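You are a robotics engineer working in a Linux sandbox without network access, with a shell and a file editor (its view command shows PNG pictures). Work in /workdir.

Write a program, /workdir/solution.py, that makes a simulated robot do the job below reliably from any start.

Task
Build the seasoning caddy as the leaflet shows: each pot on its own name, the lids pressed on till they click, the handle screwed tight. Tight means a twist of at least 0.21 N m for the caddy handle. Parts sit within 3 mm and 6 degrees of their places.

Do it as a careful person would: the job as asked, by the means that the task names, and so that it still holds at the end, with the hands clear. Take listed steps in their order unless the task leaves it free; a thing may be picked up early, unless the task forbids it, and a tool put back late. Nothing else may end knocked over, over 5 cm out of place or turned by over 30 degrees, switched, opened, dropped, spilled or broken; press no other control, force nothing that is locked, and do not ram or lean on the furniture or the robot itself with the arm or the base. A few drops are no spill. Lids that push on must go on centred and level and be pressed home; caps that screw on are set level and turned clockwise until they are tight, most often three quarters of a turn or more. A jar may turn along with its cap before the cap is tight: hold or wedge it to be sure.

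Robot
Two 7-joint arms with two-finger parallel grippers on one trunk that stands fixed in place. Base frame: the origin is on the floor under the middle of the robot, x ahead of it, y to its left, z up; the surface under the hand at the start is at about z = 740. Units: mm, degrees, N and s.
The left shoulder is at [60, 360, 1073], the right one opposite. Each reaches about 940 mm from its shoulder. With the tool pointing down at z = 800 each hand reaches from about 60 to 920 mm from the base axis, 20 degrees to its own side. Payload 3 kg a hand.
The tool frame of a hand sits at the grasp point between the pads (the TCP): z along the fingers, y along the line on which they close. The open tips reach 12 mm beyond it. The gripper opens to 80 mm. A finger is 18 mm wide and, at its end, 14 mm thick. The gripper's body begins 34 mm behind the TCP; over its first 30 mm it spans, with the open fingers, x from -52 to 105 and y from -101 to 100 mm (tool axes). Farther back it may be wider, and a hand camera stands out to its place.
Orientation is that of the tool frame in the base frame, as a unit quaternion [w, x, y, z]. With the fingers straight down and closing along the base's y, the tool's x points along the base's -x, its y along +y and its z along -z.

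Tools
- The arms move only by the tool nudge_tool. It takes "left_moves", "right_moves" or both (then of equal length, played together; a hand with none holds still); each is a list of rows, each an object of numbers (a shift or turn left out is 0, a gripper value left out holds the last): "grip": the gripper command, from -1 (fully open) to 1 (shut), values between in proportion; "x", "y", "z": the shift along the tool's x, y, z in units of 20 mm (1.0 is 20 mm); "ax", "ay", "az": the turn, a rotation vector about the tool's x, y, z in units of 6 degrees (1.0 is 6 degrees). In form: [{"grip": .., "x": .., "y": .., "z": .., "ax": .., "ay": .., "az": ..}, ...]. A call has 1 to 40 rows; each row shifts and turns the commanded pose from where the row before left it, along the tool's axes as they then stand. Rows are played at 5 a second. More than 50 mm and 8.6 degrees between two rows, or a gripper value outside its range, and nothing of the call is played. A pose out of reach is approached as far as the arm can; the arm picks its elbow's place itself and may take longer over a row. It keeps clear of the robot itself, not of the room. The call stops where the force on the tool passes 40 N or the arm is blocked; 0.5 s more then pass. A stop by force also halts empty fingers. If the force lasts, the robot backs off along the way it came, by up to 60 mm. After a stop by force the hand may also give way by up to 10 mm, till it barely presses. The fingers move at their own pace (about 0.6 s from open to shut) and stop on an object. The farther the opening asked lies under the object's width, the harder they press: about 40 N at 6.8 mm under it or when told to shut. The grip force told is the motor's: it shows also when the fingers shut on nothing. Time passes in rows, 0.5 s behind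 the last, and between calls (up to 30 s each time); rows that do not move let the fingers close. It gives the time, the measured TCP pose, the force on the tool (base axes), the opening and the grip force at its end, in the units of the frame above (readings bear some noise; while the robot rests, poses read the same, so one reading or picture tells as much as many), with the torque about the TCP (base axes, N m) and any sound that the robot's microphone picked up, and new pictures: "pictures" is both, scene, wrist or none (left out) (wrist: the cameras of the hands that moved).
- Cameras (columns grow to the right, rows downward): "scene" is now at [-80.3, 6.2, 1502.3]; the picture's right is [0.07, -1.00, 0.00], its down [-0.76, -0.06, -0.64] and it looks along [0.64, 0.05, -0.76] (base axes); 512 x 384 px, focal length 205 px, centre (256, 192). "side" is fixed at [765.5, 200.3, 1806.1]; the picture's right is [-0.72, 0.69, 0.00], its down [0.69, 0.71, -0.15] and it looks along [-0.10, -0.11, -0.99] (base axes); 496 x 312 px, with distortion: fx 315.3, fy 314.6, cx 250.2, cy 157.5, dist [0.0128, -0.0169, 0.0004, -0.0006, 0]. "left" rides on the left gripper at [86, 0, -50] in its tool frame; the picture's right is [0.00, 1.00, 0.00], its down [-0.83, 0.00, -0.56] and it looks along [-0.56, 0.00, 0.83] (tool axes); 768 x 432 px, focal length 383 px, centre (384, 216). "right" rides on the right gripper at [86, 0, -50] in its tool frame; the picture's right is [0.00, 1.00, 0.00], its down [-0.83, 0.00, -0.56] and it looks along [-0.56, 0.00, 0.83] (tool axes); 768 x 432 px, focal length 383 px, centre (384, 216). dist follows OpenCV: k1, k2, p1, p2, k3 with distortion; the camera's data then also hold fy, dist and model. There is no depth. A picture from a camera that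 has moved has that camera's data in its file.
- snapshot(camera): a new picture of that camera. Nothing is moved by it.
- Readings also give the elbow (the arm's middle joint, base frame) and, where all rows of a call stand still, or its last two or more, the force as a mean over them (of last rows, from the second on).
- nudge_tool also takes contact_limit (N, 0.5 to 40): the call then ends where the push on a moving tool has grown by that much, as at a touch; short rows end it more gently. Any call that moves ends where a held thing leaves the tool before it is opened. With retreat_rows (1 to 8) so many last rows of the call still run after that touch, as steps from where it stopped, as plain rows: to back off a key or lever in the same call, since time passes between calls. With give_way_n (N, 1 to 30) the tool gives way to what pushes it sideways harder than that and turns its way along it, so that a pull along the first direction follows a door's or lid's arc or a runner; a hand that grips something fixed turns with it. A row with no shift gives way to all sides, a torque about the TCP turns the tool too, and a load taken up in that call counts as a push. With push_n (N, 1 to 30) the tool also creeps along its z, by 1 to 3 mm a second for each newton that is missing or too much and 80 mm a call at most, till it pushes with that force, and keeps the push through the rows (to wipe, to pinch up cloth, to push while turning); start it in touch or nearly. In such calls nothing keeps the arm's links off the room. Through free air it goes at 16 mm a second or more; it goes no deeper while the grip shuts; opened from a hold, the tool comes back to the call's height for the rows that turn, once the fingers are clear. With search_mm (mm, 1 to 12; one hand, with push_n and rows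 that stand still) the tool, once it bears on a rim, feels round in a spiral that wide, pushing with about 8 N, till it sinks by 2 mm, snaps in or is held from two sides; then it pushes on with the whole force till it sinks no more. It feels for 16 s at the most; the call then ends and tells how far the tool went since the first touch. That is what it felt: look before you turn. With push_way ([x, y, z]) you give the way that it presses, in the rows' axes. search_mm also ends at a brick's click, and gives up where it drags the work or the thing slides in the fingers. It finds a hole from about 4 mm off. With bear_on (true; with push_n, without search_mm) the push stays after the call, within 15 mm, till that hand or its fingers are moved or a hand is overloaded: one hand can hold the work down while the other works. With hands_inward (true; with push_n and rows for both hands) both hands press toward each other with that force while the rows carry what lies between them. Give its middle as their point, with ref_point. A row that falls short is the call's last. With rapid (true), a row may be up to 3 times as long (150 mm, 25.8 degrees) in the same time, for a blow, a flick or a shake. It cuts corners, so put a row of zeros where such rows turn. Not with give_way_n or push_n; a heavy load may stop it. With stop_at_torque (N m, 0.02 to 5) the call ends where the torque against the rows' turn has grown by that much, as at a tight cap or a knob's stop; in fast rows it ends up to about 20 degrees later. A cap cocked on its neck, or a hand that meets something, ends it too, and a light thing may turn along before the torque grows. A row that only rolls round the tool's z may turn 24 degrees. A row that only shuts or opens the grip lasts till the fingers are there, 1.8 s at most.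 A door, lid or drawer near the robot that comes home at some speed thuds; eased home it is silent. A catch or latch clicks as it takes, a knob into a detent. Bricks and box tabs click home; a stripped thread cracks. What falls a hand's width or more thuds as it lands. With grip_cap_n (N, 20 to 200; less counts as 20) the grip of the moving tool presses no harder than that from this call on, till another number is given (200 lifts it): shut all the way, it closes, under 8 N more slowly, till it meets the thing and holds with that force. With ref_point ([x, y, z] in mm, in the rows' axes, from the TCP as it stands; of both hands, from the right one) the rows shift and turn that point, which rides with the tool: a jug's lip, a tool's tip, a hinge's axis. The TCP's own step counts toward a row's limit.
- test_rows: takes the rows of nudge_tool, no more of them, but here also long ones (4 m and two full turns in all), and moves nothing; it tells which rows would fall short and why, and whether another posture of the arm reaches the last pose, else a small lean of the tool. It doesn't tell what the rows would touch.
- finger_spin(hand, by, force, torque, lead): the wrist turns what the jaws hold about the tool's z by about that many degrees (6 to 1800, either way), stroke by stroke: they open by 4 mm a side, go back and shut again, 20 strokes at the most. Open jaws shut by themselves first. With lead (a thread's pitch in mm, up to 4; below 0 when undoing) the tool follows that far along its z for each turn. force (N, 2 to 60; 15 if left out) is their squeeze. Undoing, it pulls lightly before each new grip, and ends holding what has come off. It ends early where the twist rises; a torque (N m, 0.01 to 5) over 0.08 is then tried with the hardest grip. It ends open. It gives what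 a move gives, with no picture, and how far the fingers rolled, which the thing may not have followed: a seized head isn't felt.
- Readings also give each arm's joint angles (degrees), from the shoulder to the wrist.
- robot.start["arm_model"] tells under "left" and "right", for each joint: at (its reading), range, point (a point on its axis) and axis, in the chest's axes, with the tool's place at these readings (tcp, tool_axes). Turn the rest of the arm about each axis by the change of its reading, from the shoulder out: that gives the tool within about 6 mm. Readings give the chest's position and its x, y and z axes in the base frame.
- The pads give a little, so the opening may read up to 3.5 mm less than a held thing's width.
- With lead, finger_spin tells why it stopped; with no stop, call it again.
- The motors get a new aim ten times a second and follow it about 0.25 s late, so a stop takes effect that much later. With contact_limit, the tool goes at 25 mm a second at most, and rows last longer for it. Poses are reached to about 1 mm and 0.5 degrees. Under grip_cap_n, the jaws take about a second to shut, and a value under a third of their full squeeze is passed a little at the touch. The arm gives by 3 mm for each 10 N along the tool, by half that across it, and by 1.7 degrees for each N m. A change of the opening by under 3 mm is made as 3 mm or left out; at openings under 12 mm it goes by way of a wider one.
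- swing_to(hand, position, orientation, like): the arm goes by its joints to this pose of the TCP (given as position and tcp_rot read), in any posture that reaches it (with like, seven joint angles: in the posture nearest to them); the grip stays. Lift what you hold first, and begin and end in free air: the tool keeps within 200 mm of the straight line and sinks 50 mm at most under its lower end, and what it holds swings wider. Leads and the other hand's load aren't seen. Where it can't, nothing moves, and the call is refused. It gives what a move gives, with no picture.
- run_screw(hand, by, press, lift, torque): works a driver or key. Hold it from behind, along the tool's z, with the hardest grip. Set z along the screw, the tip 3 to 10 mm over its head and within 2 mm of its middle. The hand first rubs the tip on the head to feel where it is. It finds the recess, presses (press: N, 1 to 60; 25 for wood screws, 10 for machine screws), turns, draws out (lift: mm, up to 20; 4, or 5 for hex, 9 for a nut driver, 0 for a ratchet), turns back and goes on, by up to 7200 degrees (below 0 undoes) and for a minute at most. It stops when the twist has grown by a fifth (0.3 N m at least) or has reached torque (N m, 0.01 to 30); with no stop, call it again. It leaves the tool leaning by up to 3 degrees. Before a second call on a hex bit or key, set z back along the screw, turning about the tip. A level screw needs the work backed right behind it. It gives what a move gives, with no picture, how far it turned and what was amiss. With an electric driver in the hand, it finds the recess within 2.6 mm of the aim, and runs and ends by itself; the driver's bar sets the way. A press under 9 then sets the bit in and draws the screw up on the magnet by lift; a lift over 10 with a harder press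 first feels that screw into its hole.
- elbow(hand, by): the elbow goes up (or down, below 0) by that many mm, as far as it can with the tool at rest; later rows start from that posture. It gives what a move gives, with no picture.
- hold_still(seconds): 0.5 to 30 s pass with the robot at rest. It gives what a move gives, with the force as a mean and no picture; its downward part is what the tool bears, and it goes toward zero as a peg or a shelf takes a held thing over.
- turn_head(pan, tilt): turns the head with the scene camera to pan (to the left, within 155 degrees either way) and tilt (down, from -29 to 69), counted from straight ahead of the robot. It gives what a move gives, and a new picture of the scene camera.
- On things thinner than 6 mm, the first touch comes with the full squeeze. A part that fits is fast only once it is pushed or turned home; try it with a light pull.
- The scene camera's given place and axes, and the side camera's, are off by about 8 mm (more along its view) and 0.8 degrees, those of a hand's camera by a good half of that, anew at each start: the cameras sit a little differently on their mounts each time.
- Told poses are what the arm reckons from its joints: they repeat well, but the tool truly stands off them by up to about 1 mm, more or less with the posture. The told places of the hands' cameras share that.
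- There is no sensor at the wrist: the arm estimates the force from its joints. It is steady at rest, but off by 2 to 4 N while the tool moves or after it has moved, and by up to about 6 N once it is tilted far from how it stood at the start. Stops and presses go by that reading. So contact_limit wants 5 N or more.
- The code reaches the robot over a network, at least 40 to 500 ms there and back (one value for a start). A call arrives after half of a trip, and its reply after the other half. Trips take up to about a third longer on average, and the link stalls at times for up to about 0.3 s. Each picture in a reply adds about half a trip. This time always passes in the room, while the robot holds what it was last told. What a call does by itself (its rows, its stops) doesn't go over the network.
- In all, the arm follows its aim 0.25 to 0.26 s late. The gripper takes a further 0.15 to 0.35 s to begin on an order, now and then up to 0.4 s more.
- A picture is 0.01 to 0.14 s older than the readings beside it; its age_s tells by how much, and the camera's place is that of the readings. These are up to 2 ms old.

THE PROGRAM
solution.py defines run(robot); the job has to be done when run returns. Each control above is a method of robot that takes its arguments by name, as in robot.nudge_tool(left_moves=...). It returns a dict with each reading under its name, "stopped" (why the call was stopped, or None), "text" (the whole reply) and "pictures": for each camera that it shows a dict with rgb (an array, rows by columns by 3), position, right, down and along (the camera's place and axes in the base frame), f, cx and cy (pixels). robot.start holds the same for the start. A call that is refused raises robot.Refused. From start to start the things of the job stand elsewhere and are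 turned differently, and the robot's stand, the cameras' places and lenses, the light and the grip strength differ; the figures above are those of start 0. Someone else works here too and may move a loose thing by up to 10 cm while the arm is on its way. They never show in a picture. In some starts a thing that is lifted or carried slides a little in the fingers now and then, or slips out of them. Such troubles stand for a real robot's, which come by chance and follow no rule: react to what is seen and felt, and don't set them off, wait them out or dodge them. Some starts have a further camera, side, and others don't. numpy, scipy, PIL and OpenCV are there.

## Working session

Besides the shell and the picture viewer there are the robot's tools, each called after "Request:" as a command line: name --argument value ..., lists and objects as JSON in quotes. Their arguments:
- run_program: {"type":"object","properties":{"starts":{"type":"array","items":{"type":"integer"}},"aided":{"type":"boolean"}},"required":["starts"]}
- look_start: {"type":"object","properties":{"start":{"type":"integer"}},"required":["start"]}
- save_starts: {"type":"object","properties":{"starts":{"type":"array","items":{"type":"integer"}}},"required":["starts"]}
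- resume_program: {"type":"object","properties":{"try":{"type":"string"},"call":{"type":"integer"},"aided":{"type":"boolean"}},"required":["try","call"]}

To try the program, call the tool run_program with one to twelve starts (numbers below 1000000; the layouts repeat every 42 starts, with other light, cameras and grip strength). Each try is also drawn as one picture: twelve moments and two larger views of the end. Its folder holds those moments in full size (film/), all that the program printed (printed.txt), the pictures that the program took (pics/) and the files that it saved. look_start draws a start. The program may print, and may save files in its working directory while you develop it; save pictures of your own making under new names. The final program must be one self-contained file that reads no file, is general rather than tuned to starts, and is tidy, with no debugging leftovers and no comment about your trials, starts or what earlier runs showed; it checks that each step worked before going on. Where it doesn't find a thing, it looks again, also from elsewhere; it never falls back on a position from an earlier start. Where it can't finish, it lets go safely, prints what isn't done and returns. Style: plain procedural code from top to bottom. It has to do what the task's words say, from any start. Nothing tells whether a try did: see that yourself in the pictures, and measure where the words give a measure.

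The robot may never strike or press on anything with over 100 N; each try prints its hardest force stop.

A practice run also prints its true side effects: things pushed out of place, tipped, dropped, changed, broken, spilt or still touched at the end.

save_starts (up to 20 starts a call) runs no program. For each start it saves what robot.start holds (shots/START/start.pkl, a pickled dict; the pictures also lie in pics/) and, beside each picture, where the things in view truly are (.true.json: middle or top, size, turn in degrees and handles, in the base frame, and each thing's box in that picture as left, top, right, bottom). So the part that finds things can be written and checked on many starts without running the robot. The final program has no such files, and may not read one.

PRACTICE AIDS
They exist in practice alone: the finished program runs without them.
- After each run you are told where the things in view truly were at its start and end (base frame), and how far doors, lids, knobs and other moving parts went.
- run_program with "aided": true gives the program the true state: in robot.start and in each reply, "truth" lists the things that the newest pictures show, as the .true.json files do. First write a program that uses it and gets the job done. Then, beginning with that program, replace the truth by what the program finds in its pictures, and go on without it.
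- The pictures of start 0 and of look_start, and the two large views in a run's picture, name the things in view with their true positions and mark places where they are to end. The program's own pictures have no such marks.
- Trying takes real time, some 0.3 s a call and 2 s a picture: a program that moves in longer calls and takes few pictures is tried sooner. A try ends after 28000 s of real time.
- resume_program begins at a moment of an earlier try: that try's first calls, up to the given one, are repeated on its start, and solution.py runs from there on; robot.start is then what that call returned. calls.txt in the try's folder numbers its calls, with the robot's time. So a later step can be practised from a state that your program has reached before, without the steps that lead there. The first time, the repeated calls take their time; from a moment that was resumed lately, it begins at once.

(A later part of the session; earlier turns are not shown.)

Request:
run_program --starts '[2026,2030,2025,2029,2031,2032,2034,2035]' --aided true

```text
start 2026: the program ran to its end; ended at 2038 s after 1199 calls; force stops 157, the hardest at 59 N; side effects: none; picture: runs/047_start2026/film.png
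truly, at the start (base frame, mm): caddy base middle [670.0, 130.0, 766.0], turned -90.0 degrees; caddy well plate middle [424.0, 59.0, 741.0], turned 10.0 degrees; chilli seasoning pot middle [713.0, 418.0, 775.0], turned 95.0 degrees; sugar seasoning pot middle [702.0, 289.0, 775.0], turned -40.0 degrees; peanut seasoning pot middle [575.0, 364.0, 775.0], turned -124.0 degrees; herb seasoning pot middle [570.0, 451.0, 775.0], turned -2.0 degrees; seasoning pot lid middle [580.0, 272.0, 754.0], turned -37.0 degrees; seasoning pot lid middle [358.0, 382.0, 754.0], turned 75.0 degrees; seasoning pot lid middle [747.0, -23.0, 754.0], turned 79.0 degrees; seasoning pot lid middle [889.0, -245.0, 754.0], turned -33.0 degrees; caddy handle middle [481.0, -342.0, 754.0], turned 147.0 degrees; wooden peg stand middle [500.0, -252.0, 751.0], turned -52.0 degrees; wooden plate rest middle [630.0, -120.0, 747.0], turned -90.0 degrees
truly, at the end (base frame, mm): caddy base middle [671.0, 130.0, 766.0], turned -90.0 degrees; caddy well plate middle [671.0, 131.0, 777.0], turned 0.0 degrees; chilli seasoning pot middle [628.0, 172.0, 782.0], turned 81.0 degrees; sugar seasoning pot middle [722.0, 178.0, 802.0], turned -42.0 degrees; peanut seasoning pot middle [526.0, -39.0, 775.0], turned -87.0 degrees; herb seasoning pot middle [712.0, 88.0, 782.0], turned -77.0 degrees; seasoning pot lid middle [580.0, 273.0, 754.0], turned -37.0 degrees; seasoning pot lid middle [358.0, 382.0, 754.0], turned 75.0 degrees; seasoning pot lid middle [747.0, -23.0, 754.0], turned 79.0 degrees; seasoning pot lid middle [889.0, -245.0, 754.0], turned -33.0 degrees; caddy handle middle [481.0, -342.0, 754.0], turned 147.0 degrees; wooden peg stand middle [500.0, -252.0, 751.0], turned -52.0 degrees
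Not done: peanut pot, sugar pot, lid 1, lid 2, lid 3, lid 4, handle
cpu 515 views 243 time 2037.6 done 3 elbow 136 surveys 21 112 slip plate [423.  59. 875.] 184 slip plate [417.  48. 845.] 303 thud 479 thud 941 3 (left hand): the force on the tool passed its limit at 40 N (the readings DROP pea 253 DROP her 155 DROP sug 54

start 2030: the program ran to its end; ended at 898 s after 459 calls; force stops 0; side effects: none; picture: runs/047_start2030/film.png
truly, at the start (base frame, mm): caddy base middle [674.0, 22.0, 766.0], turned -90.0 degrees; caddy well plate middle [617.0, -193.0, 755.0], turned -72.0 degrees; chilli seasoning pot middle [897.0, 315.0, 775.0], turned -88.0 degrees; sugar seasoning pot middle [521.0, -36.0, 775.0], turned 165.0 degrees; peanut seasoning pot middle [471.0, 91.0, 775.0], turned 141.0 degrees; herb seasoning pot middle [599.0, 389.0, 775.0], turned 159.0 degrees; seasoning pot lid middle [584.0, 241.0, 754.0], turned -133.0 degrees; seasoning pot lid middle [770.0, 182.0, 754.0], turned 120.0 degrees; seasoning pot lid middle [800.0, -360.0, 754.0], turned 28.0 degrees; seasoning pot lid middle [788.0, -167.0, 754.0], turned -170.0 degrees; caddy handle middle [731.0, -430.0, 754.0], turned -3.0 degrees; wooden plate rest middle [630.0, -220.0, 747.0], turned -90.0 degrees; wooden peg stand middle [672.0, -353.0, 751.0], turned -103.0 degrees
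truly, at the end (base frame, mm): caddy base middle [674.0, 22.0, 766.0], turned -90.0 degrees; caddy well plate middle [675.0, 22.0, 777.0], turned 0.0 degrees; chilli seasoning pot middle [1034.0, 375.0, 767.0], turned -128.0 degrees; sugar seasoning pot middle [632.0, -18.0, 782.0], turned -173.0 degrees; peanut seasoning pot middle [717.0, 64.0, 782.0], turned 168.0 degrees; herb seasoning pot middle [717.0, -19.0, 782.0], turned -126.0 degrees; seasoning pot lid middle [584.0, 241.0, 754.0], turned -133.0 degrees; seasoning pot lid middle [774.0, 179.0, 754.0], turned 116.0 degrees; seasoning pot lid middle [800.0, -360.0, 754.0], turned 28.0 degrees; seasoning pot lid middle [788.0, -167.0, 754.0], turned -170.0 degrees; caddy handle middle [731.0, -430.0, 754.0], turned -3.0 degrees; wooden peg stand middle [672.0, -353.0, 751.0], turned -103.0 degrees; wooden plate rest middle [630.0, -220.0, 747.0], turned -90.0 degrees
Not done: chilli pot, lid 1, lid 2, lid 3, lid 4, handle
cpu 249 views 128 time 898.4 done 4 elbow 241 surveys 12 168 thud 286 thud 475 slip chilli pot [819. 242. 898.] 475 thud DROP pea 168 DROP her 178 DROP chi 144

start 2025: the program ran to its end; ended at 773 s after 389 calls; force stops 0; side effects: none; picture: runs/047_start2025/film.png
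truly, at the start (base frame, mm): caddy base middle [791.0, -71.0, 766.0], turned 86.0 degrees; caddy well plate middle [429.0, -151.0, 741.0], turned 124.0 degrees; chilli seasoning pot middle [617.0, 401.0, 775.0], turned 154.0 degrees; sugar seasoning pot middle [788.0, 80.0, 775.0], turned 52.0 degrees; peanut seasoning pot middle [549.0, 239.0, 775.0], turned -68.0 degrees; herb seasoning pot middle [630.0, -8.0, 775.0], turned -70.0 degrees; seasoning pot lid middle [768.0, 185.0, 754.0], turned 141.0 degrees; seasoning pot lid middle [655.0, 225.0, 754.0], turned -83.0 degrees; seasoning pot lid middle [885.0, -421.0, 754.0], turned -81.0 degrees; seasoning pot lid middle [623.0, -99.0, 754.0], turned 4.0 degrees; caddy handle middle [779.0, -231.0, 754.0], turned 10.0 degrees; wooden plate rest middle [680.0, -270.0, 747.0], turned -90.0 degrees; wooden peg stand middle [670.0, -405.0, 751.0], turned -90.0 degrees
truly, at the end (base frame, mm): caddy base middle [791.0, -71.0, 766.0], turned 86.0 degrees; caddy well plate middle [791.0, -71.0, 777.0], turned 176.0 degrees; chilli seasoning pot middle [831.0, -116.0, 782.0], turned 5.0 degrees; sugar seasoning pot middle [836.0, -33.0, 782.0], turned 70.0 degrees; peanut seasoning pot middle [746.0, -110.0, 782.0], turned -17.0 degrees; herb seasoning pot middle [751.0, -26.0, 782.0], turned -90.0 degrees; seasoning pot lid middle [768.0, 185.0, 754.0], turned 141.0 degrees; seasoning pot lid middle [655.0, 225.0, 754.0], turned -83.0 degrees; seasoning pot lid middle [885.0, -421.0, 754.0], turned -81.0 degrees; seasoning pot lid middle [623.0, -99.0, 754.0], turned 4.0 degrees; caddy handle middle [779.0, -231.0, 754.0], turned 10.0 degrees; wooden peg stand middle [670.0, -405.0, 751.0], turned -90.0 degrees
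Not done: lid 1, lid 2, lid 3, lid 4, handle
cpu 170 views 79 time 772.7 done 5 elbow 290 surveys 5 171 thud 356 thud 552 thud DROP sug 152 DROP chi 293 DROP pea 391

start 2029: the program ran to its end; ended at 842 s after 431 calls; force stops 0; side effects: none; picture: runs/047_start2029/film.png
truly, at the start (base frame, mm): caddy base middle [678.0, -2.0, 766.0], turned 162.0 degrees; caddy well plate middle [541.0, -220.0, 755.0], turned 9.0 degrees; chilli seasoning pot middle [380.0, 180.0, 775.0], turned -169.0 degrees; sugar seasoning pot middle [743.0, 204.0, 775.0], turned 128.0 degrees; peanut seasoning pot middle [525.0, 216.0, 775.0], turned -94.0 degrees; herb seasoning pot middle [792.0, 354.0, 775.0], turned 113.0 degrees; seasoning pot lid middle [481.0, 115.0, 754.0], turned 140.0 degrees; seasoning pot lid middle [637.0, 352.0, 754.0], turned 144.0 degrees; seasoning pot lid middle [931.0, -324.0, 754.0], turned 163.0 degrees; seasoning pot lid middle [770.0, -342.0, 754.0], turned 4.0 degrees; caddy handle middle [528.0, -444.0, 754.0], turned 167.0 degrees; wooden plate rest middle [514.0, -245.0, 747.0], turned -84.0 degrees; wooden peg stand middle [620.0, -405.0, 751.0], turned -90.0 degrees
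truly, at the end (base frame, mm): caddy base middle [678.0, -2.0, 766.0], turned 162.0 degrees; caddy well plate middle [678.0, -2.0, 777.0], turned -18.0 degrees; chilli seasoning pot middle [708.0, 25.0, 814.0], turned -159.0 degrees; sugar seasoning pot middle [651.0, 51.0, 782.0], turned 113.0 degrees; peanut seasoning pot middle [705.0, -55.0, 782.0], turned -108.0 degrees; herb seasoning pot middle [626.0, -28.0, 782.0], turned -142.0 degrees; seasoning pot lid middle [481.0, 115.0, 754.0], turned 140.0 degrees; seasoning pot lid middle [637.0, 352.0, 754.0], turned 144.0 degrees; seasoning pot lid middle [931.0, -324.0, 754.0], turned 163.0 degrees; seasoning pot lid middle [770.0, -342.0, 754.0], turned 4.0 degrees; caddy handle middle [528.0, -444.0, 754.0], turned 167.0 degrees; wooden plate rest middle [516.0, -242.0, 747.0], turned -84.0 degrees; wooden peg stand middle [620.0, -405.0, 751.0], turned -90.0 degrees
Not done: chilli pot, lid 1, lid 2, lid 3, lid 4, handle
cpu 214 views 126 time 842.3 done 4 elbow 275 surveys 12 381 thud 502 thud DROP chi 45 DROP sug 216 DROP her 147

start 2031: the program ran to its end; ended at 1007 s after 485 calls; force stops 0; side effects: none; picture: runs/047_start2031/film.png
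truly, at the start (base frame, mm): caddy base middle [784.0, -78.0, 766.0], turned 75.0 degrees; caddy well plate middle [482.0, -283.0, 741.0], turned 73.0 degrees; chilli seasoning pot middle [851.0, 302.0, 775.0], turned -73.0 degrees; sugar seasoning pot middle [671.0, 82.0, 775.0], turned -24.0 degrees; peanut seasoning pot middle [581.0, 87.0, 775.0], turned -4.0 degrees; herb seasoning pot middle [471.0, 95.0, 775.0], turned -133.0 degrees; seasoning pot lid middle [609.0, 357.0, 754.0], turned 98.0 degrees; seasoning pot lid middle [658.0, 203.0, 754.0], turned -101.0 degrees; seasoning pot lid middle [839.0, -257.0, 754.0], turned -77.0 degrees; seasoning pot lid middle [929.0, -376.0, 754.0], turned -104.0 degrees; caddy handle middle [778.0, -413.0, 754.0], turned 24.0 degrees; wooden plate rest middle [703.0, -313.0, 747.0], turned -107.0 degrees; wooden peg stand middle [670.0, -455.0, 751.0], turned -90.0 degrees
truly, at the end (base frame, mm): caddy base middle [784.0, -78.0, 766.0], turned 75.0 degrees; caddy well plate middle [783.0, -78.0, 777.0], turned 75.0 degrees; chilli seasoning pot middle [813.0, -129.0, 782.0], turned -79.0 degrees; sugar seasoning pot middle [834.0, -49.0, 782.0], turned 114.0 degrees; peanut seasoning pot middle [739.0, -119.0, 803.0], turned -23.0 degrees; herb seasoning pot middle [753.0, -26.0, 782.0], turned 174.0 degrees; seasoning pot lid middle [609.0, 357.0, 754.0], turned 98.0 degrees; seasoning pot lid middle [658.0, 203.0, 754.0], turned -101.0 degrees; seasoning pot lid middle [839.0, -257.0, 754.0], turned -77.0 degrees; seasoning pot lid middle [929.0, -376.0, 754.0], turned -104.0 degrees; caddy handle middle [778.0, -413.0, 754.0], turned 24.0 degrees; wooden peg stand middle [670.0, -455.0, 751.0], turned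 -90.0 degrees
Not done: peanut pot, lid 1, lid 2, lid 3, lid 4, handle
cpu 262 views 130 time 1006.4 done 4 elbow 337 surveys 12 441 thud DROP sug 73 DROP chi 246 DROP pea 61

start 2032: the program ran to its end; ended at 1001 s after 429 calls; force stops 0; side effects: none; picture: runs/047_start2032/film.png
truly, at the start (base frame, mm): caddy base middle [715.0, -30.0, 766.0], turned 29.0 degrees; caddy well plate middle [712.0, -262.0, 755.0], turned -86.0 degrees; chilli seasoning pot middle [609.0, 158.0, 775.0], turned 27.0 degrees; sugar seasoning pot middle [873.0, 309.0, 775.0], turned 157.0 degrees; peanut seasoning pot middle [702.0, 179.0, 775.0], turned -109.0 degrees; herb seasoning pot middle [423.0, 38.0, 775.0], turned -100.0 degrees; seasoning pot lid middle [520.0, 64.0, 754.0], turned -178.0 degrees; seasoning pot lid middle [559.0, 298.0, 754.0], turned 158.0 degrees; seasoning pot lid middle [551.0, -137.0, 754.0], turned -176.0 degrees; seasoning pot lid middle [903.0, -358.0, 754.0], turned -142.0 degrees; caddy handle middle [533.0, -227.0, 754.0], turned 165.0 degrees; wooden plate rest middle [712.0, -262.0, 747.0], turned -86.0 degrees; wooden peg stand middle [670.0, -405.0, 751.0], turned -90.0 degrees
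truly, at the end (base frame, mm): caddy base middle [715.0, -30.0, 766.0], turned 28.0 degrees; caddy well plate middle [715.0, -30.0, 777.0], turned -152.0 degrees; chilli seasoning pot middle [697.0, -87.0, 782.0], turned 7.0 degrees; sugar seasoning pot middle [980.0, 300.0, 767.0], turned 85.0 degrees; peanut seasoning pot middle [659.0, -13.0, 782.0], turned -103.0 degrees; herb seasoning pot middle [732.0, 26.0, 782.0], turned -100.0 degrees; seasoning pot lid middle [520.0, 64.0, 754.0], turned -178.0 degrees; seasoning pot lid middle [559.0, 298.0, 754.0], turned 158.0 degrees; seasoning pot lid middle [551.0, -137.0, 754.0], turned -176.0 degrees; seasoning pot lid middle [903.0, -358.0, 754.0], turned -142.0 degrees; caddy handle middle [533.0, -227.0, 754.0], turned 165.0 degrees; wooden peg stand middle [670.0, -405.0, 751.0], turned -90.0 degrees
Not done: sugar pot, lid 1, lid 2, lid 3, lid 4, handle
cpu 334 views 126 time 1000.7 done 4 elbow 283 surveys 12 188 thud 391 thud 596 thud DROP sug 373 DROP her 299 DROP pea 136

start 2034: the program ran to its end; ended at 1126 s after 599 calls; force stops 0; side effects: none; picture: runs/047_start2034/film.png
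truly, at the start (base frame, mm): caddy base middle [552.0, -33.0, 766.0], turned -85.0 degrees; caddy well plate middle [823.0, -378.0, 741.0], turned 93.0 degrees; chilli seasoning pot middle [936.0, 320.0, 775.0], turned 154.0 degrees; sugar seasoning pot middle [523.0, 214.0, 775.0], turned -132.0 degrees; peanut seasoning pot middle [748.0, 222.0, 775.0], turned 16.0 degrees; herb seasoning pot middle [637.0, 156.0, 775.0], turned 115.0 degrees; seasoning pot lid middle [457.0, 305.0, 754.0], turned -94.0 degrees; seasoning pot lid middle [709.0, 316.0, 754.0], turned -121.0 degrees; seasoning pot lid middle [765.0, 49.0, 754.0], turned 28.0 degrees; seasoning pot lid middle [814.0, -235.0, 754.0], turned 157.0 degrees; caddy handle middle [490.0, -203.0, 754.0], turned -173.0 degrees; wooden plate rest middle [630.0, -220.0, 747.0], turned -90.0 degrees; wooden peg stand middle [620.0, -355.0, 751.0], turned -90.0 degrees
truly, at the end (base frame, mm): caddy base middle [553.0, -34.0, 766.0], turned -85.0 degrees; caddy well plate middle [553.0, -33.0, 777.0], turned -175.0 degrees; chilli seasoning pot middle [507.0, 5.0, 782.0], turned 83.0 degrees; sugar seasoning pot middle [515.0, -79.0, 782.0], turned 9.0 degrees; peanut seasoning pot middle [592.0, 13.0, 782.0], turned 24.0 degrees; herb seasoning pot middle [598.0, -72.0, 782.0], turned -129.0 degrees; seasoning pot lid middle [457.0, 305.0, 754.0], turned -94.0 degrees; seasoning pot lid middle [709.0, 316.0, 754.0], turned -121.0 degrees; seasoning pot lid middle [765.0, 49.0, 754.0], turned 28.0 degrees; seasoning pot lid middle [814.0, -235.0, 754.0], turned 157.0 degrees; caddy handle middle [490.0, -203.0, 754.0], turned -173.0 degrees; wooden peg stand middle [620.0, -355.0, 751.0], turned -90.0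 degrees; wooden plate rest middle [630.0, -220.0, 747.0], turned -90.0 degrees
Not done: lid 1, lid 2, lid 3, lid 4, handle
cpu 280 views 117 time 1125.7 done 5 elbow 229 surveys 8 118 slip plate [ 823. -378.  833.] 240 thud 458 thud 554 slip sugar pot [561. 261. 865.] 554 thud DROP her 161 DROP sug 249 DROP chi 238

start 2035: the program ran to its end; ended at 2167 s after 1410 calls; force stops 100, the hardest at 57 N; side effects: none; picture: runs/047_start2035/film.png
truly, at the start (base frame, mm): caddy base middle [664.0, 91.0, 766.0], turned -89.0 degrees; caddy well plate middle [558.0, -111.0, 741.0], turned -83.0 degrees; chilli seasoning pot middle [875.0, 363.0, 775.0], turned 69.0 degrees; sugar seasoning pot middle [633.0, 262.0, 775.0], turned -64.0 degrees; peanut seasoning pot middle [489.0, 130.0, 775.0], turned 145.0 degrees; herb seasoning pot middle [752.0, 317.0, 775.0], turned -96.0 degrees; seasoning pot lid middle [804.0, 109.0, 754.0], turned -59.0 degrees; seasoning pot lid middle [492.0, 306.0, 754.0], turned -46.0 degrees; seasoning pot lid middle [492.0, 35.0, 754.0], turned -60.0 degrees; seasoning pot lid middle [754.0, -284.0, 754.0], turned -150.0 degrees; caddy handle middle [821.0, -208.0, 754.0], turned -78.0 degrees; wooden peg stand middle [620.0, -305.0, 751.0], turned -90.0 degrees; wooden plate rest middle [744.0, -113.0, 747.0], turned -94.0 degrees
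truly, at the end (base frame, mm): caddy base middle [666.0, 93.0, 766.0], turned -89.0 degrees; caddy well plate middle [665.0, 94.0, 777.0], turned -89.0 degrees; chilli seasoning pot middle [622.0, 135.0, 782.0], turned -44.0 degrees; sugar seasoning pot middle [625.0, 50.0, 782.0], turned 164.0 degrees; peanut seasoning pot middle [375.0, -57.0, 775.0], turned 141.0 degrees; herb seasoning pot middle [695.0, 136.0, 802.0], turned -87.0 degrees; seasoning pot lid middle [804.0, 109.0, 754.0], turned -59.0 degrees; seasoning pot lid middle [492.0, 306.0, 754.0], turned -46.0 degrees; seasoning pot lid middle [492.0, 35.0, 754.0], turned -60.0 degrees; seasoning pot lid middle [754.0, -284.0, 754.0], turned -150.0 degrees; caddy handle middle [821.0, -208.0, 754.0], turned -78.0 degrees; wooden peg stand middle [620.0, -305.0, 751.0], turned -90.0 degrees
Not done: herb pot, peanut pot, lid 1, lid 2, lid 3, lid 4, handle
cpu 540 views 250 time 2166.8 done 3 elbow 188 surveys 20 327 thud 464 2 (left hand): the force on the tool passed its limit at 48 N (the readings 473 1 (left hand): the force on the tool passed its limit at 47 N (the readings 476 1 (left hand): the force on the tool passed its limit at 40 N (the readings 480 1 (left hand): the force on the tool passed its limit at 41 N (the readings DROP her 80 DROP pea 121 DROP sug 171
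```

```bash
cd /workdir; ls; ls dev; wc -l dev/p*.py; ls runs | tail -20
```

```text
dev
pics
runs
shots
solution.py
start0
bak7
build.sh
c1.py
c2.py
cal36.npy
data.py
e1.py
e10.py
e11.py
e12.py
e2.py
e3.py
e4.py
e5.py
e50.py
e51.py
e52.py
e53.py
e54.py
e6.py
e7.py
e8.py
e9.py
e_a.py
ed.py
final_v1.py
g1.py
g2.py
g3.py
hooks.py
leaf.pkl
lib0.py
m.png
m1.png
ml.py
mont.py
mp.py
o1.txt
o2.txt
old_p3.txt
old_p4.txt
ov.py
ov2.py
p1_vision.py
p2_find.py
p3_motion.py
p4_steps.py
plan.py
pr.py
sl.py
slides.py
t1.py
t10.py
t11.py
t12.py
t13.py
t14.py
t15.py
t16.py
t17.py
t18.py
t19.py
t2.py
t20.py
t21.py
t22.py
t23.py
t24.py
t25.py
t26.pkl
t26.py
t27.py
t28.py
t29.py
t3.py
t30.py
t4.py
t5.py
t6.py
t7.py
t8.py
t9.py
v0.py
vt.py
x1.py
x10.py
x2.py
x3.py
x4.py
x5.py
x6.py
x7.py
x8.py
x9.py
  398 dev/p1_vision.py
  214 dev/p2_find.py
  389 dev/p3_motion.py
  593 dev/p4_steps.py
   10 dev/plan.py
    4 dev/pr.py
 1608 total
045_start2018
045_start2019
045_start2020
045_start2021
046_start2022
046_start2023
046_start2024
046_start2026
046_start2027
046_start2028
046_start2030
046_start2033
047_start2025
047_start2026
047_start2029
047_start2030
047_start2031
047_start2032
047_start2034
047_start2035
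```

```bash
cd /workdir/dev; cat p1_vision.py
```

```text
"""Build the seasoning caddy: well plate, four pots, four lids, handle.

The hand cameras survey the table and are calibrated on the caddy's base. Then, in the leaflet's
order, each part is measured from close by, picked, felt into its seat, made fast and looked at.
After any mishap the table is surveyed again. A part that can't go straight to its seat is first
stood up or brought nearer.

Lengths are in mm and angles in degrees. A pose is a 4x4 matrix; the frame of a
part has its origin in the middle of its underside and z along its axis.
"""
from collections import namedtuple
from itertools import product

import cv2
import numpy as np
from scipy.ndimage import gaussian_filter, map_coordinates
from scipy.optimize import least_squares
from scipy.spatial.transform import Rotation

TABLE = 740.0
SIDE = {"left": 1, "right": -1}
SHOULDER = {"left": np.array([60, 360, 1073]), "right": np.array([60, -360, 1073])}
OTHER = {"left": "right", "right": "left"}
QUARTERS = [(1, 1), (-1, 1), (-1, -1), (1, -1)]
POTS = ["herb pot", "peanut pot", "chilli pot", "sugar pot"]  # in the order of QUARTERS
LIDS = ["lid 1", "lid 2", "lid 3", "lid 4"]
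STEPS = [["plate"], POTS, LIDS, ["handle"]]
PARTS = sum(STEPS, [])
WELL_OFFSET, WELL_RADIUS, PIN_OFFSET = 42.0, 27.75, 73.0

# Where the parts belong, in the frame of the base.
SEATS = {"plate": (0, 0, 36), "handle": (0, 0, 39),
         **{name: (i * WELL_OFFSET, j * WELL_OFFSET, z) for names, z in ((POTS, 7), (LIDS, 70))
            for name, (i, j) in zip(names, QUARTERS)}}

# Log colour ratios (red/green, green/blue), counted from those of the table.
COLOURS = {"table": (0, 0), "grey": (-0.61, -0.12), "green": (-0.95, 0.56),
           "yellow": (-0.37, 0.6), "red": (0.35, 0.07), "wood": (-0.17, 0.28)}
FILLING = dict(zip(POTS, ["green", "yellow", "red", "grey"]))

# Rounded boxes: x, y, bottom, top, half length, half width, corner radius.
SOLIDS = {
    "base": [(0, 0, 0, 4.5, 84, 84, 10), (0, 0, 0, 36, 7.5, 7.5, 7.5), (0, 0, 0, 52, 3, 3, 3)]
    + [(i * PIN_OFFSET, j * PIN_OFFSET, 0, 43, 5.3, 5.3, 5.3) for i, j in QUARTERS],
    "plate": [(0, 0, 0, 3, 84, 84, 10)],
    "pot": [(0, 0, 0, 70, 27, 27, 27)],
    "lid": [(0, 0, 0, 12, 27, 27, 27), (0, 0, 0, 28, 7.5, 7.5, 7.5)],
    "handle": [(0, 0, 0, 2, 12, 12, 12), (0, 0, 0, 115, 5, 5, 5), (0, 0, 92, 112, 16, 16, 16)],
    "leaflet": [(150, 0, -200, 300, 150, 214, 0)],
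    "wall": [(0, 0, 0, 2000, 2000, 100, 0)],
    "palm": [(0, 0, -110, -34, 22, 102, 8), (-37, 0, -110, -58, 15, 35, 4),
             (85, 0, -85, -36, 20, 48, 6), (45, 0, -95, -55, 25, 25, 4),
             (0, 0, -260, -110, 58, 58, 58)],
}

# Where a part can be gripped, how wide it is there, and the opening to come in with. A part that
# is hard to reach is taken short, by the finger tips, and the plate aside, by its nearer wells.
# A part that lies with no room at its sides is taken endwise.
Grip = namedtuple("Grip", "height width opening short aside endwise", defaults=[0, 0, False])
GRIPS = {"plate": [Grip(3, 64.5, 80), Grip(3, 29.7, 50, aside=WELL_OFFSET)],
         "pot": [Grip(58, 54, 78), Grip(58, 54, 78, short=9)],
         "lid": [Grip(25, 15, 38), Grip(22, 15, 38, short=8)],
         "handle": [Grip(103, 31, 48)],
         "lying pot": [Grip(58, 54, 78), Grip(35, 70, 80, short=18, endwise=True)],
         "lying handle": [Grip(103, 31, 48), Grip(60, 10, 30), Grip(36, 10, 30),
                          Grip(102, 28, 46, short=18, endwise=True)]}

# A part in the hand: its pose in the tool frame, its width there, the hand's spin on it.
Held = namedtuple("Held", "name pose width spin")

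# A place of the hand on a part, and a planned carry. Spins turn the hand about the part's axis,
# the pitch leans it on the part.
Place = namedtuple("Place", "cost spin yaw lean")
Way = namedtuple("Way", "cost hand grip pitch pick_spin target drop_spin")

# An arm's joint angles, the distance from its shoulder to its wrist, and its elbow's place.
Posture = namedtuple("Posture", "joints reach elbow")

arms = {}  # per hand: commanded pose, camera correction, what it holds, grasps that failed
things = {}  # pose of each thing that has been found
done = set()  # names of the parts that are in their places
fast = set()  # names of the lids that have clicked, and of the handle once it is tight
seen = {}  # the latest survey
link = {}  # the robot, its latest readings and the clicks it has heard


# ---------------------------------------------------------------- geometry

def pose(position=(0, 0, 0), yaw=0.0, pitch=0.0, roll=0.0):
    """Pose turned by yaw about z; a positive pitch tips its z axis back from its x axis."""
    result = np.eye(4)
    result[:3, :3] = Rotation.from_euler("ZYX", [yaw, -pitch, roll], degrees=True).as_matrix()
    result[:3, 3] = position
    return result


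def tool_pose(position, yaw=0.0, pitch=0.0, roll=0.0):
    """Fingers down, camera behind them as seen along yaw; pitch leans the fingers ahead."""
    return pose(position, yaw, pitch, roll) @ np.diag([-1.0, 1, -1, 1])


def small_step(values):
    """Pose made of a shift and a rotation vector."""
    result = np.eye(4)
    result[:3, :3] = Rotation.from_rotvec(values[3:], degrees=True).as_matrix()
    result[:3, 3] = values[:3]
    return result


def step_between(first, second):
    """Shift and rotation vector from one pose to another, along the axes of the first."""
    step = np.linalg.inv(first) @ second
    return np.r_[step[:3, 3], Rotation.from_matrix(step[:3, :3]).as_rotvec(degrees=True)]


def shifted(frame, x=0.0, y=0.0, z=0.0):
    """The pose moved along the axes of the robot's base."""
    return pose((x, y, z)) @ frame


def transform(frame, points):
    return points @ frame[:3, :3].T + frame[:3, 3]


def unit(vectors):
    return vectors / (np.linalg.norm(vectors, axis=-1, keepdims=True) + 1e-9)


def dot(first, second):
    return (first * second).sum(-1)


def angle(x, y):
    return np.degrees(np.arctan2(y, x))


def heading(vector):
    """The direction of a vector as seen from above."""
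    return angle(vector[..., 0], vector[..., 1])


def tilt(frame):
    """The angle between a pose's z axis and straight up."""
    return np.degrees(np.arccos(np.clip(frame[..., 2, 2], -1, 1)))


def lean(tool_frame):
    """The angle between the fingers and straight down."""
    return 180 - tilt(tool_frame)


def lying(frame):
    return 50 < tilt(frame) < 130


def on_caddy(frame):
    return frame[2, 3] > TABLE + 30


def kind(name):
    """Which of the SOLIDS a thing is."""
    return next(key for key in SOLIDS if key in name)


def shape(name, frame):
    """The key of a part's grips and edges, which differ when it lies on its side."""
    return "lying " + kind(name) if lying(frame) and kind(name) in ("pot", "handle") else kind(name)


def finger_solids(gap):
    """Both fingers as rounded boxes in the tool frame."""
    return [(0, side * (gap / 2 + thick / 2), bottom, top, half, thick / 2, 2)
            for side in (1, -1)
            for bottom, top, half, thick in ((0, 12, 9, 16), (-12, 0, 10, 22), (-34, -12, 11, 28))]


def solid_distance(points, solids):
    """Signed distance from points to the nearest of some rounded boxes."""
    nearest = np.full(points.shape[:-1], np.inf)
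    for x, y, bottom, top, length, width, radius in solids:
        dx = abs(points[..., 0] - x) - length + radius
        dy = abs(points[..., 1] - y) - width + radius
        flat = np.hypot(dx.clip(0), dy.clip(0)) + np.maximum(dx, dy).clip(None, 0) - radius
        dz = abs(points[..., 2] - (top + bottom) / 2) - (top - bottom) / 2
        gap = np.hypot(flat.clip(0), dz.clip(0)) + np.maximum(flat, dz).clip(None, 0)
        nearest = np.minimum(nearest, gap)
    return nearest


def distance(points, scene):
    """Signed distance from points to the nearest of some things, given as {name: pose}."""
    nearest = np.full(points.shape[:-1], np.inf)
    for name, frame in scene.items():
        local = transform(np.linalg.inv(frame), points)
        gap = solid_distance(local, SOLIDS[kind(name)])
        if name == "plate":
            from_well = np.linalg.norm(abs(local[..., :2]) - WELL_OFFSET, axis=-1)
            gap = np.maximum(gap, WELL_RADIUS - from_well)
        nearest = np.minimum(nearest, gap)
    return nearest


def skin(solids):
    """Points on the surface of some rounded boxes."""
    points = []
    for solid in solids:
        x, y, bottom, top, length, width, radius = solid
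        spans = (-length, length), (-width, width), (bottom, top)
        axes = [np.linspace(low, high, int((high - low) / 13) + 2) for low, high in spans]
        grid = np.stack(np.meshgrid(*axes), -1).reshape(-1, 3)
        inner = np.array([length, width]) - radius
        core = grid[:, :2].clip(-inner, inner)
        beyond = grid[:, :2] - core
        reach = np.linalg.norm(beyond, axis=1, keepdims=True).clip(None, radius)
        grid[:, :2] = core + unit(beyond) * reach + (x, y)
        points.append(grid[solid_distance(grid, [solid]) > -1])
    return np.vstack(points)


# ---------------------------------------------------------------- pictures

def make_view(hand, picture, tool_frame, gap):
    """A hand camera's picture with its pose, colour classes and edge channels."""
    rgb = picture["rgb"].astype(np.float32)
    soft = cv2.GaussianBlur(rgb, (0, 0), 0.8) + 4
    chroma = np.log(soft[..., :2] / soft[..., 1:])
    reddish = chroma[..., 0] > 0.42
    table = arms[hand].setdefault("table colour", np.median(chroma[reddish], axis=0))
    likeness = {name: np.exp(-((chroma - table - centre) ** 2).sum(2) / 0.034)
                for name, centre in COLOURS.items()}
    total = sum(likeness.values()) + 0.02
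    colours = {name: value / total for name, value in likeness.items()}
    level = np.median(soft[..., 0][reddish]) if reddish.any() else 128.0
    colours["black"] = colours["grey"] * (4 - 4.5 * soft[..., 0] / level).clip(0, 1)
    steel = rgb[..., 2] - rgb[..., 0] * np.exp(-table.sum())
    wood = rgb[..., 1] - rgb[..., 2] * np.exp(table[1] + 0.3)
    camera = np.eye(4)
    axes = np.column_stack([picture["right"], picture["down"], picture["along"]])
    camera[:3, :3] = Rotation.from_matrix(axes).as_matrix()
    camera[:3, 3] = picture["position"]
    channels = np.array([steel, 2 * wood], np.float32) * 100 / level
    lines = cv2.morphologyEx(channels[0], cv2.MORPH_TOPHAT, np.ones((7, 7)))
    colours["line"] = np.tanh(lines / 20)
    slopes = np.array([gaussian_filter(channels, (0, 1, 1), order)
                       for order in ((0, 0, 1), (0, 1, 0))])
    colours["edge"] = np.tanh((np.hypot(*slopes[:, 0]) / 3) ** 2)
    down, right = np.meshgrid(*[np.linspace(0, 1, size) for size in rgb.shape[:2]], indexing="ij")
    return {"hand": hand, "tool": tool_frame, "gap": gap, "told": camera, "f": picture["f"],
            "centre": np.array([picture["cx"], picture["cy"]]) - 0.5,
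            "size": np.array(rgb.shape[1::-1]), "slopes": slopes,
            "colours": {name: np.uint8(255 * share) for name, share in colours.items()},
            "past fingers": np.uint8(255 * ((down < 0.75) | (abs(right - 0.5) < 0.13)))}


def camera_pose(view):
    """The camera's given pose with the correction that was learned for it."""
    return view["told"] @ arms[view["hand"]]["correction"]


def project(view, points):
    """The pixels at which a view shows points."""
    local = transform(np.linalg.inv(camera_pose(view)), points)
    return view["f"] * local[..., :2] / local[..., 2:].clip(1) + view["centre"]


# ---------------------------------------------------------------- measuring by edges

STEEL, WOOD, DARK = range(3)  # what an edge is bright in on the part's side


def ring(radius, z, centre=(0, 0), sense=1, tube=0.0, end=0, channel=STEEL):
    """Edge samples: point, tangent (material on its left), tube radius, end, channel."""
    angles = np.linspace(0, 2 * np.pi, int(np.clip(2.5 * radius, 10, 64)), endpoint=False)
    return [(centre[0] + radius * np.cos(a), centre[1] + radius * np.sin(a), z,
             -sense * np.sin(a), sense * np.cos(a), 0, tube, end, channel) for a in angles]


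def square(half, z):
    """Edge samples along the straight sides of a square."""
    return [(half * i - t * j, half * j + t * i, z, -j, i, 0, 0, 0, 0)
            for i, j in ((1, 0), (0, 1), (-1, 0), (0, -1)) for t in np.linspace(-62, 62, 32)]


def shaft(radius, bottom, top, channel=STEEL):
    """Edge samples on both flanks of a cylinder."""
    return [(0, 0, z, 0, 0, sense, radius, 0, channel)
            for sense in (1, -1) for z in np.arange(bottom, top, 2.0)]


def rounded_end(radius, z, tube, end, channel=STEEL):
    """Edge samples on the rounded top (end 1) or bottom (end -1) of a cylinder."""
    return [row for sense in (1, -1)
            for row in ring(radius - tube, z - end * tube, (0, 0), sense, tube, end, channel)]


def holes(radius, z, offset, quarters=QUARTERS):
    """Edge samples round a hole in each of some quarters."""
    return [row for i, j in quarters for row in ring(radius, z, (i * offset, j * offset), -1)]


RIM = ring(25.6, 68.9, tube=1.5) + ring(25.6, 68.9, sense=-1, tube=1.5)
KNOB = shaft(15.8, 94, 111, WOOD) + rounded_end(15.8, 116, 5, 1, WOOD)
LID_KNOB = (shaft(7.5, 15, 26, DARK) + rounded_end(7.5, 28, 1.5, 1, DARK)
            + rounded_end(7.5, 13, 0, -1, DARK))
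EDGES = {
    "base": holes(26.2, 7, WELL_OFFSET, QUARTERS[:3]) + square(83.3, 7),
    "plate": holes(WELL_RADIUS, 3, WELL_OFFSET) + holes(3.3, 3, PIN_OFFSET) + square(84, 3),
    "pot": RIM,
    "lid": ring(26.65, 9.4),
    "handle": ring(12, 2) + KNOB + rounded_end(15.8, 91.5, 2, -1, WOOD),
    "lying handle": shaft(4.2, 22, 84) + KNOB + rounded_end(12, 0, 1.5, -1),
    "lying pot": RIM,
}


def outline(name, frame, view, scene):
    """The part's edges that this view shows: points, outward directions (part frame), channels."""
    with_knob = name in LIDS and on_caddy(frame) and view["gap"] > 20
    edges = np.array(EDGES[shape(name, frame)] + (2 * LID_KNOB if with_knob else []), float)
    eye = camera_pose(view)[:3, 3]
    rays = transform(np.linalg.inv(frame), eye) - edges[:, :3]
    outward = unit(np.cross(edges[:, 3:6], rays))
    points = edges[:, :3] + outward * edges[:, 6:7]
    on_hull = ((outward[:, :2] * edges[:, :2]).sum(1) > 0) & (outward[:, 2] * edges[:, 7] > 0)
    pixels = project(view, transform(frame, points))
    keep = ((edges[:, 7] == 0) | on_hull) & ((pixels > 6) & (pixels < view["size"] - 7)).all(1)
    if name in POTS:
        keep &= points @ frame[2, :3] > 0  # of a lying pot's rim, only the upper half is clear
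    points, outward, channels = points[keep], outward[keep], edges[keep, 8].astype(int)
    start = transform(frame, points + 1.5 * outward)
    sight = start[:, None] + np.linspace(0.015, 0.9, 90)[:, None] * (eye - start)[:, None]
    blockers = {other: place for other, place in scene.items()
                if other != name and kind(other) not in ("wall", "leaflet")}
    if kind(name) in ("base", "handle"):
        blockers[name] = frame
    in_tool = transform(np.linalg.inv(view["tool"]), sight)
    free = np.minimum(distance(sight, blockers),
                      solid_distance(in_tool, finger_solids(view["gap"]))).min(1) > 0
    return points[free], outward[free], channels[free]


def edge_strength(slopes, channels, pixels, normals):
    """How steeply the picture falls along the normals at pixels of shape (edges, places, 2)."""
    planes = np.broadcast_to(channels[:, None] == WOOD, pixels.shape[:2])
    where = [planes, pixels[..., 1], pixels[..., 0]]
    downhill = normals * np.where(channels == DARK, 1, -1)[:, None]
    return sum(map_coordinates(slope, where, order=1) * downhill[:, axis, None]
               for axis, slope in enumerate(slopes))


def match_edges(name, frame, view, scene, window, search):
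    """Pair outline points with edges of the picture, after a shift of up to search mm."""
    points, outward, channels = outline(name, frame, view, scene)
    pixels = project(view, transform(frame, points))
    across = project(view, transform(frame, points + outward)) - pixels
    normals = unit(across)
    if search and len(points):
        steps = np.linspace(-search, search, 31) * np.median(np.linalg.norm(across, axis=1))
        shifts = np.stack(np.meshgrid(steps, steps), -1).reshape(-1, 2)
        blurred = gaussian_filter(view["slopes"], (0, 0, 2, 2))
        votes = edge_strength(blurred, channels, pixels[:, None] + shifts, normals)
        pixels = pixels + shifts[np.tanh(votes / 2).sum(0).argmax()]
    offsets = np.arange(-window, window + 0.1, 0.25)
    probes = pixels[:, None] + offsets[:, None] * normals[:, None]
    strength = edge_strength(view["slopes"], channels, probes, normals).clip(0)
    peak = (strength * np.exp(-(offsets / window) ** 2)).argmax(1)
    hump = strength ** 4 * (abs(offsets - offsets[peak, None]) < 1.6)
    found = pixels + normals * (hump @ offsets / (hump.sum(1) + 1e-9))[:, None]
    return points, found, normals, np.tanh(strength[np.arange(len(peak)), peak] / 3)


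def measure(name, guess, views, scene, spread, search=8.0):
    """Fit a part's outline to views. spread: how far its shifts and turns may be off.

    Gives the pose and the share of the visible outline that lies on edges of the pictures.
    """
    pivot = pose((0, 0, 0 if name == "base" else GRIPS[kind(name)][0].height))

    def placed(step):
        return guess @ pivot @ small_step(step) @ np.linalg.inv(pivot)

    def misses(step):
        frame = placed(step)
        return np.concatenate([((project(view, transform(frame, points)) - found) * normals).sum(1)
                               for view, (points, found, normals, _) in zip(views, matches)])

    def residuals(step):
        softened = np.arcsinh(misses(step) * 8 / window)
        return np.r_[weight * softened * np.sqrt(40 / len(weight)), step / spread]

    values = np.zeros(6)
    for window, shift in ((8, search), (5, 0), (3, 0), (3, 0)):
        matches = [match_edges(name, placed(values), view, scene, window, shift) for view in views]
        weight = np.concatenate([match[3] for match in matches])
        if len(weight) < 20:
            return guess, 0.0
        values = least_squares(residuals, values, method="lm", max_nfev=150).x
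    return placed(values), np.mean((abs(misses(values)) < 1.5) & (weight > 0.4))
```

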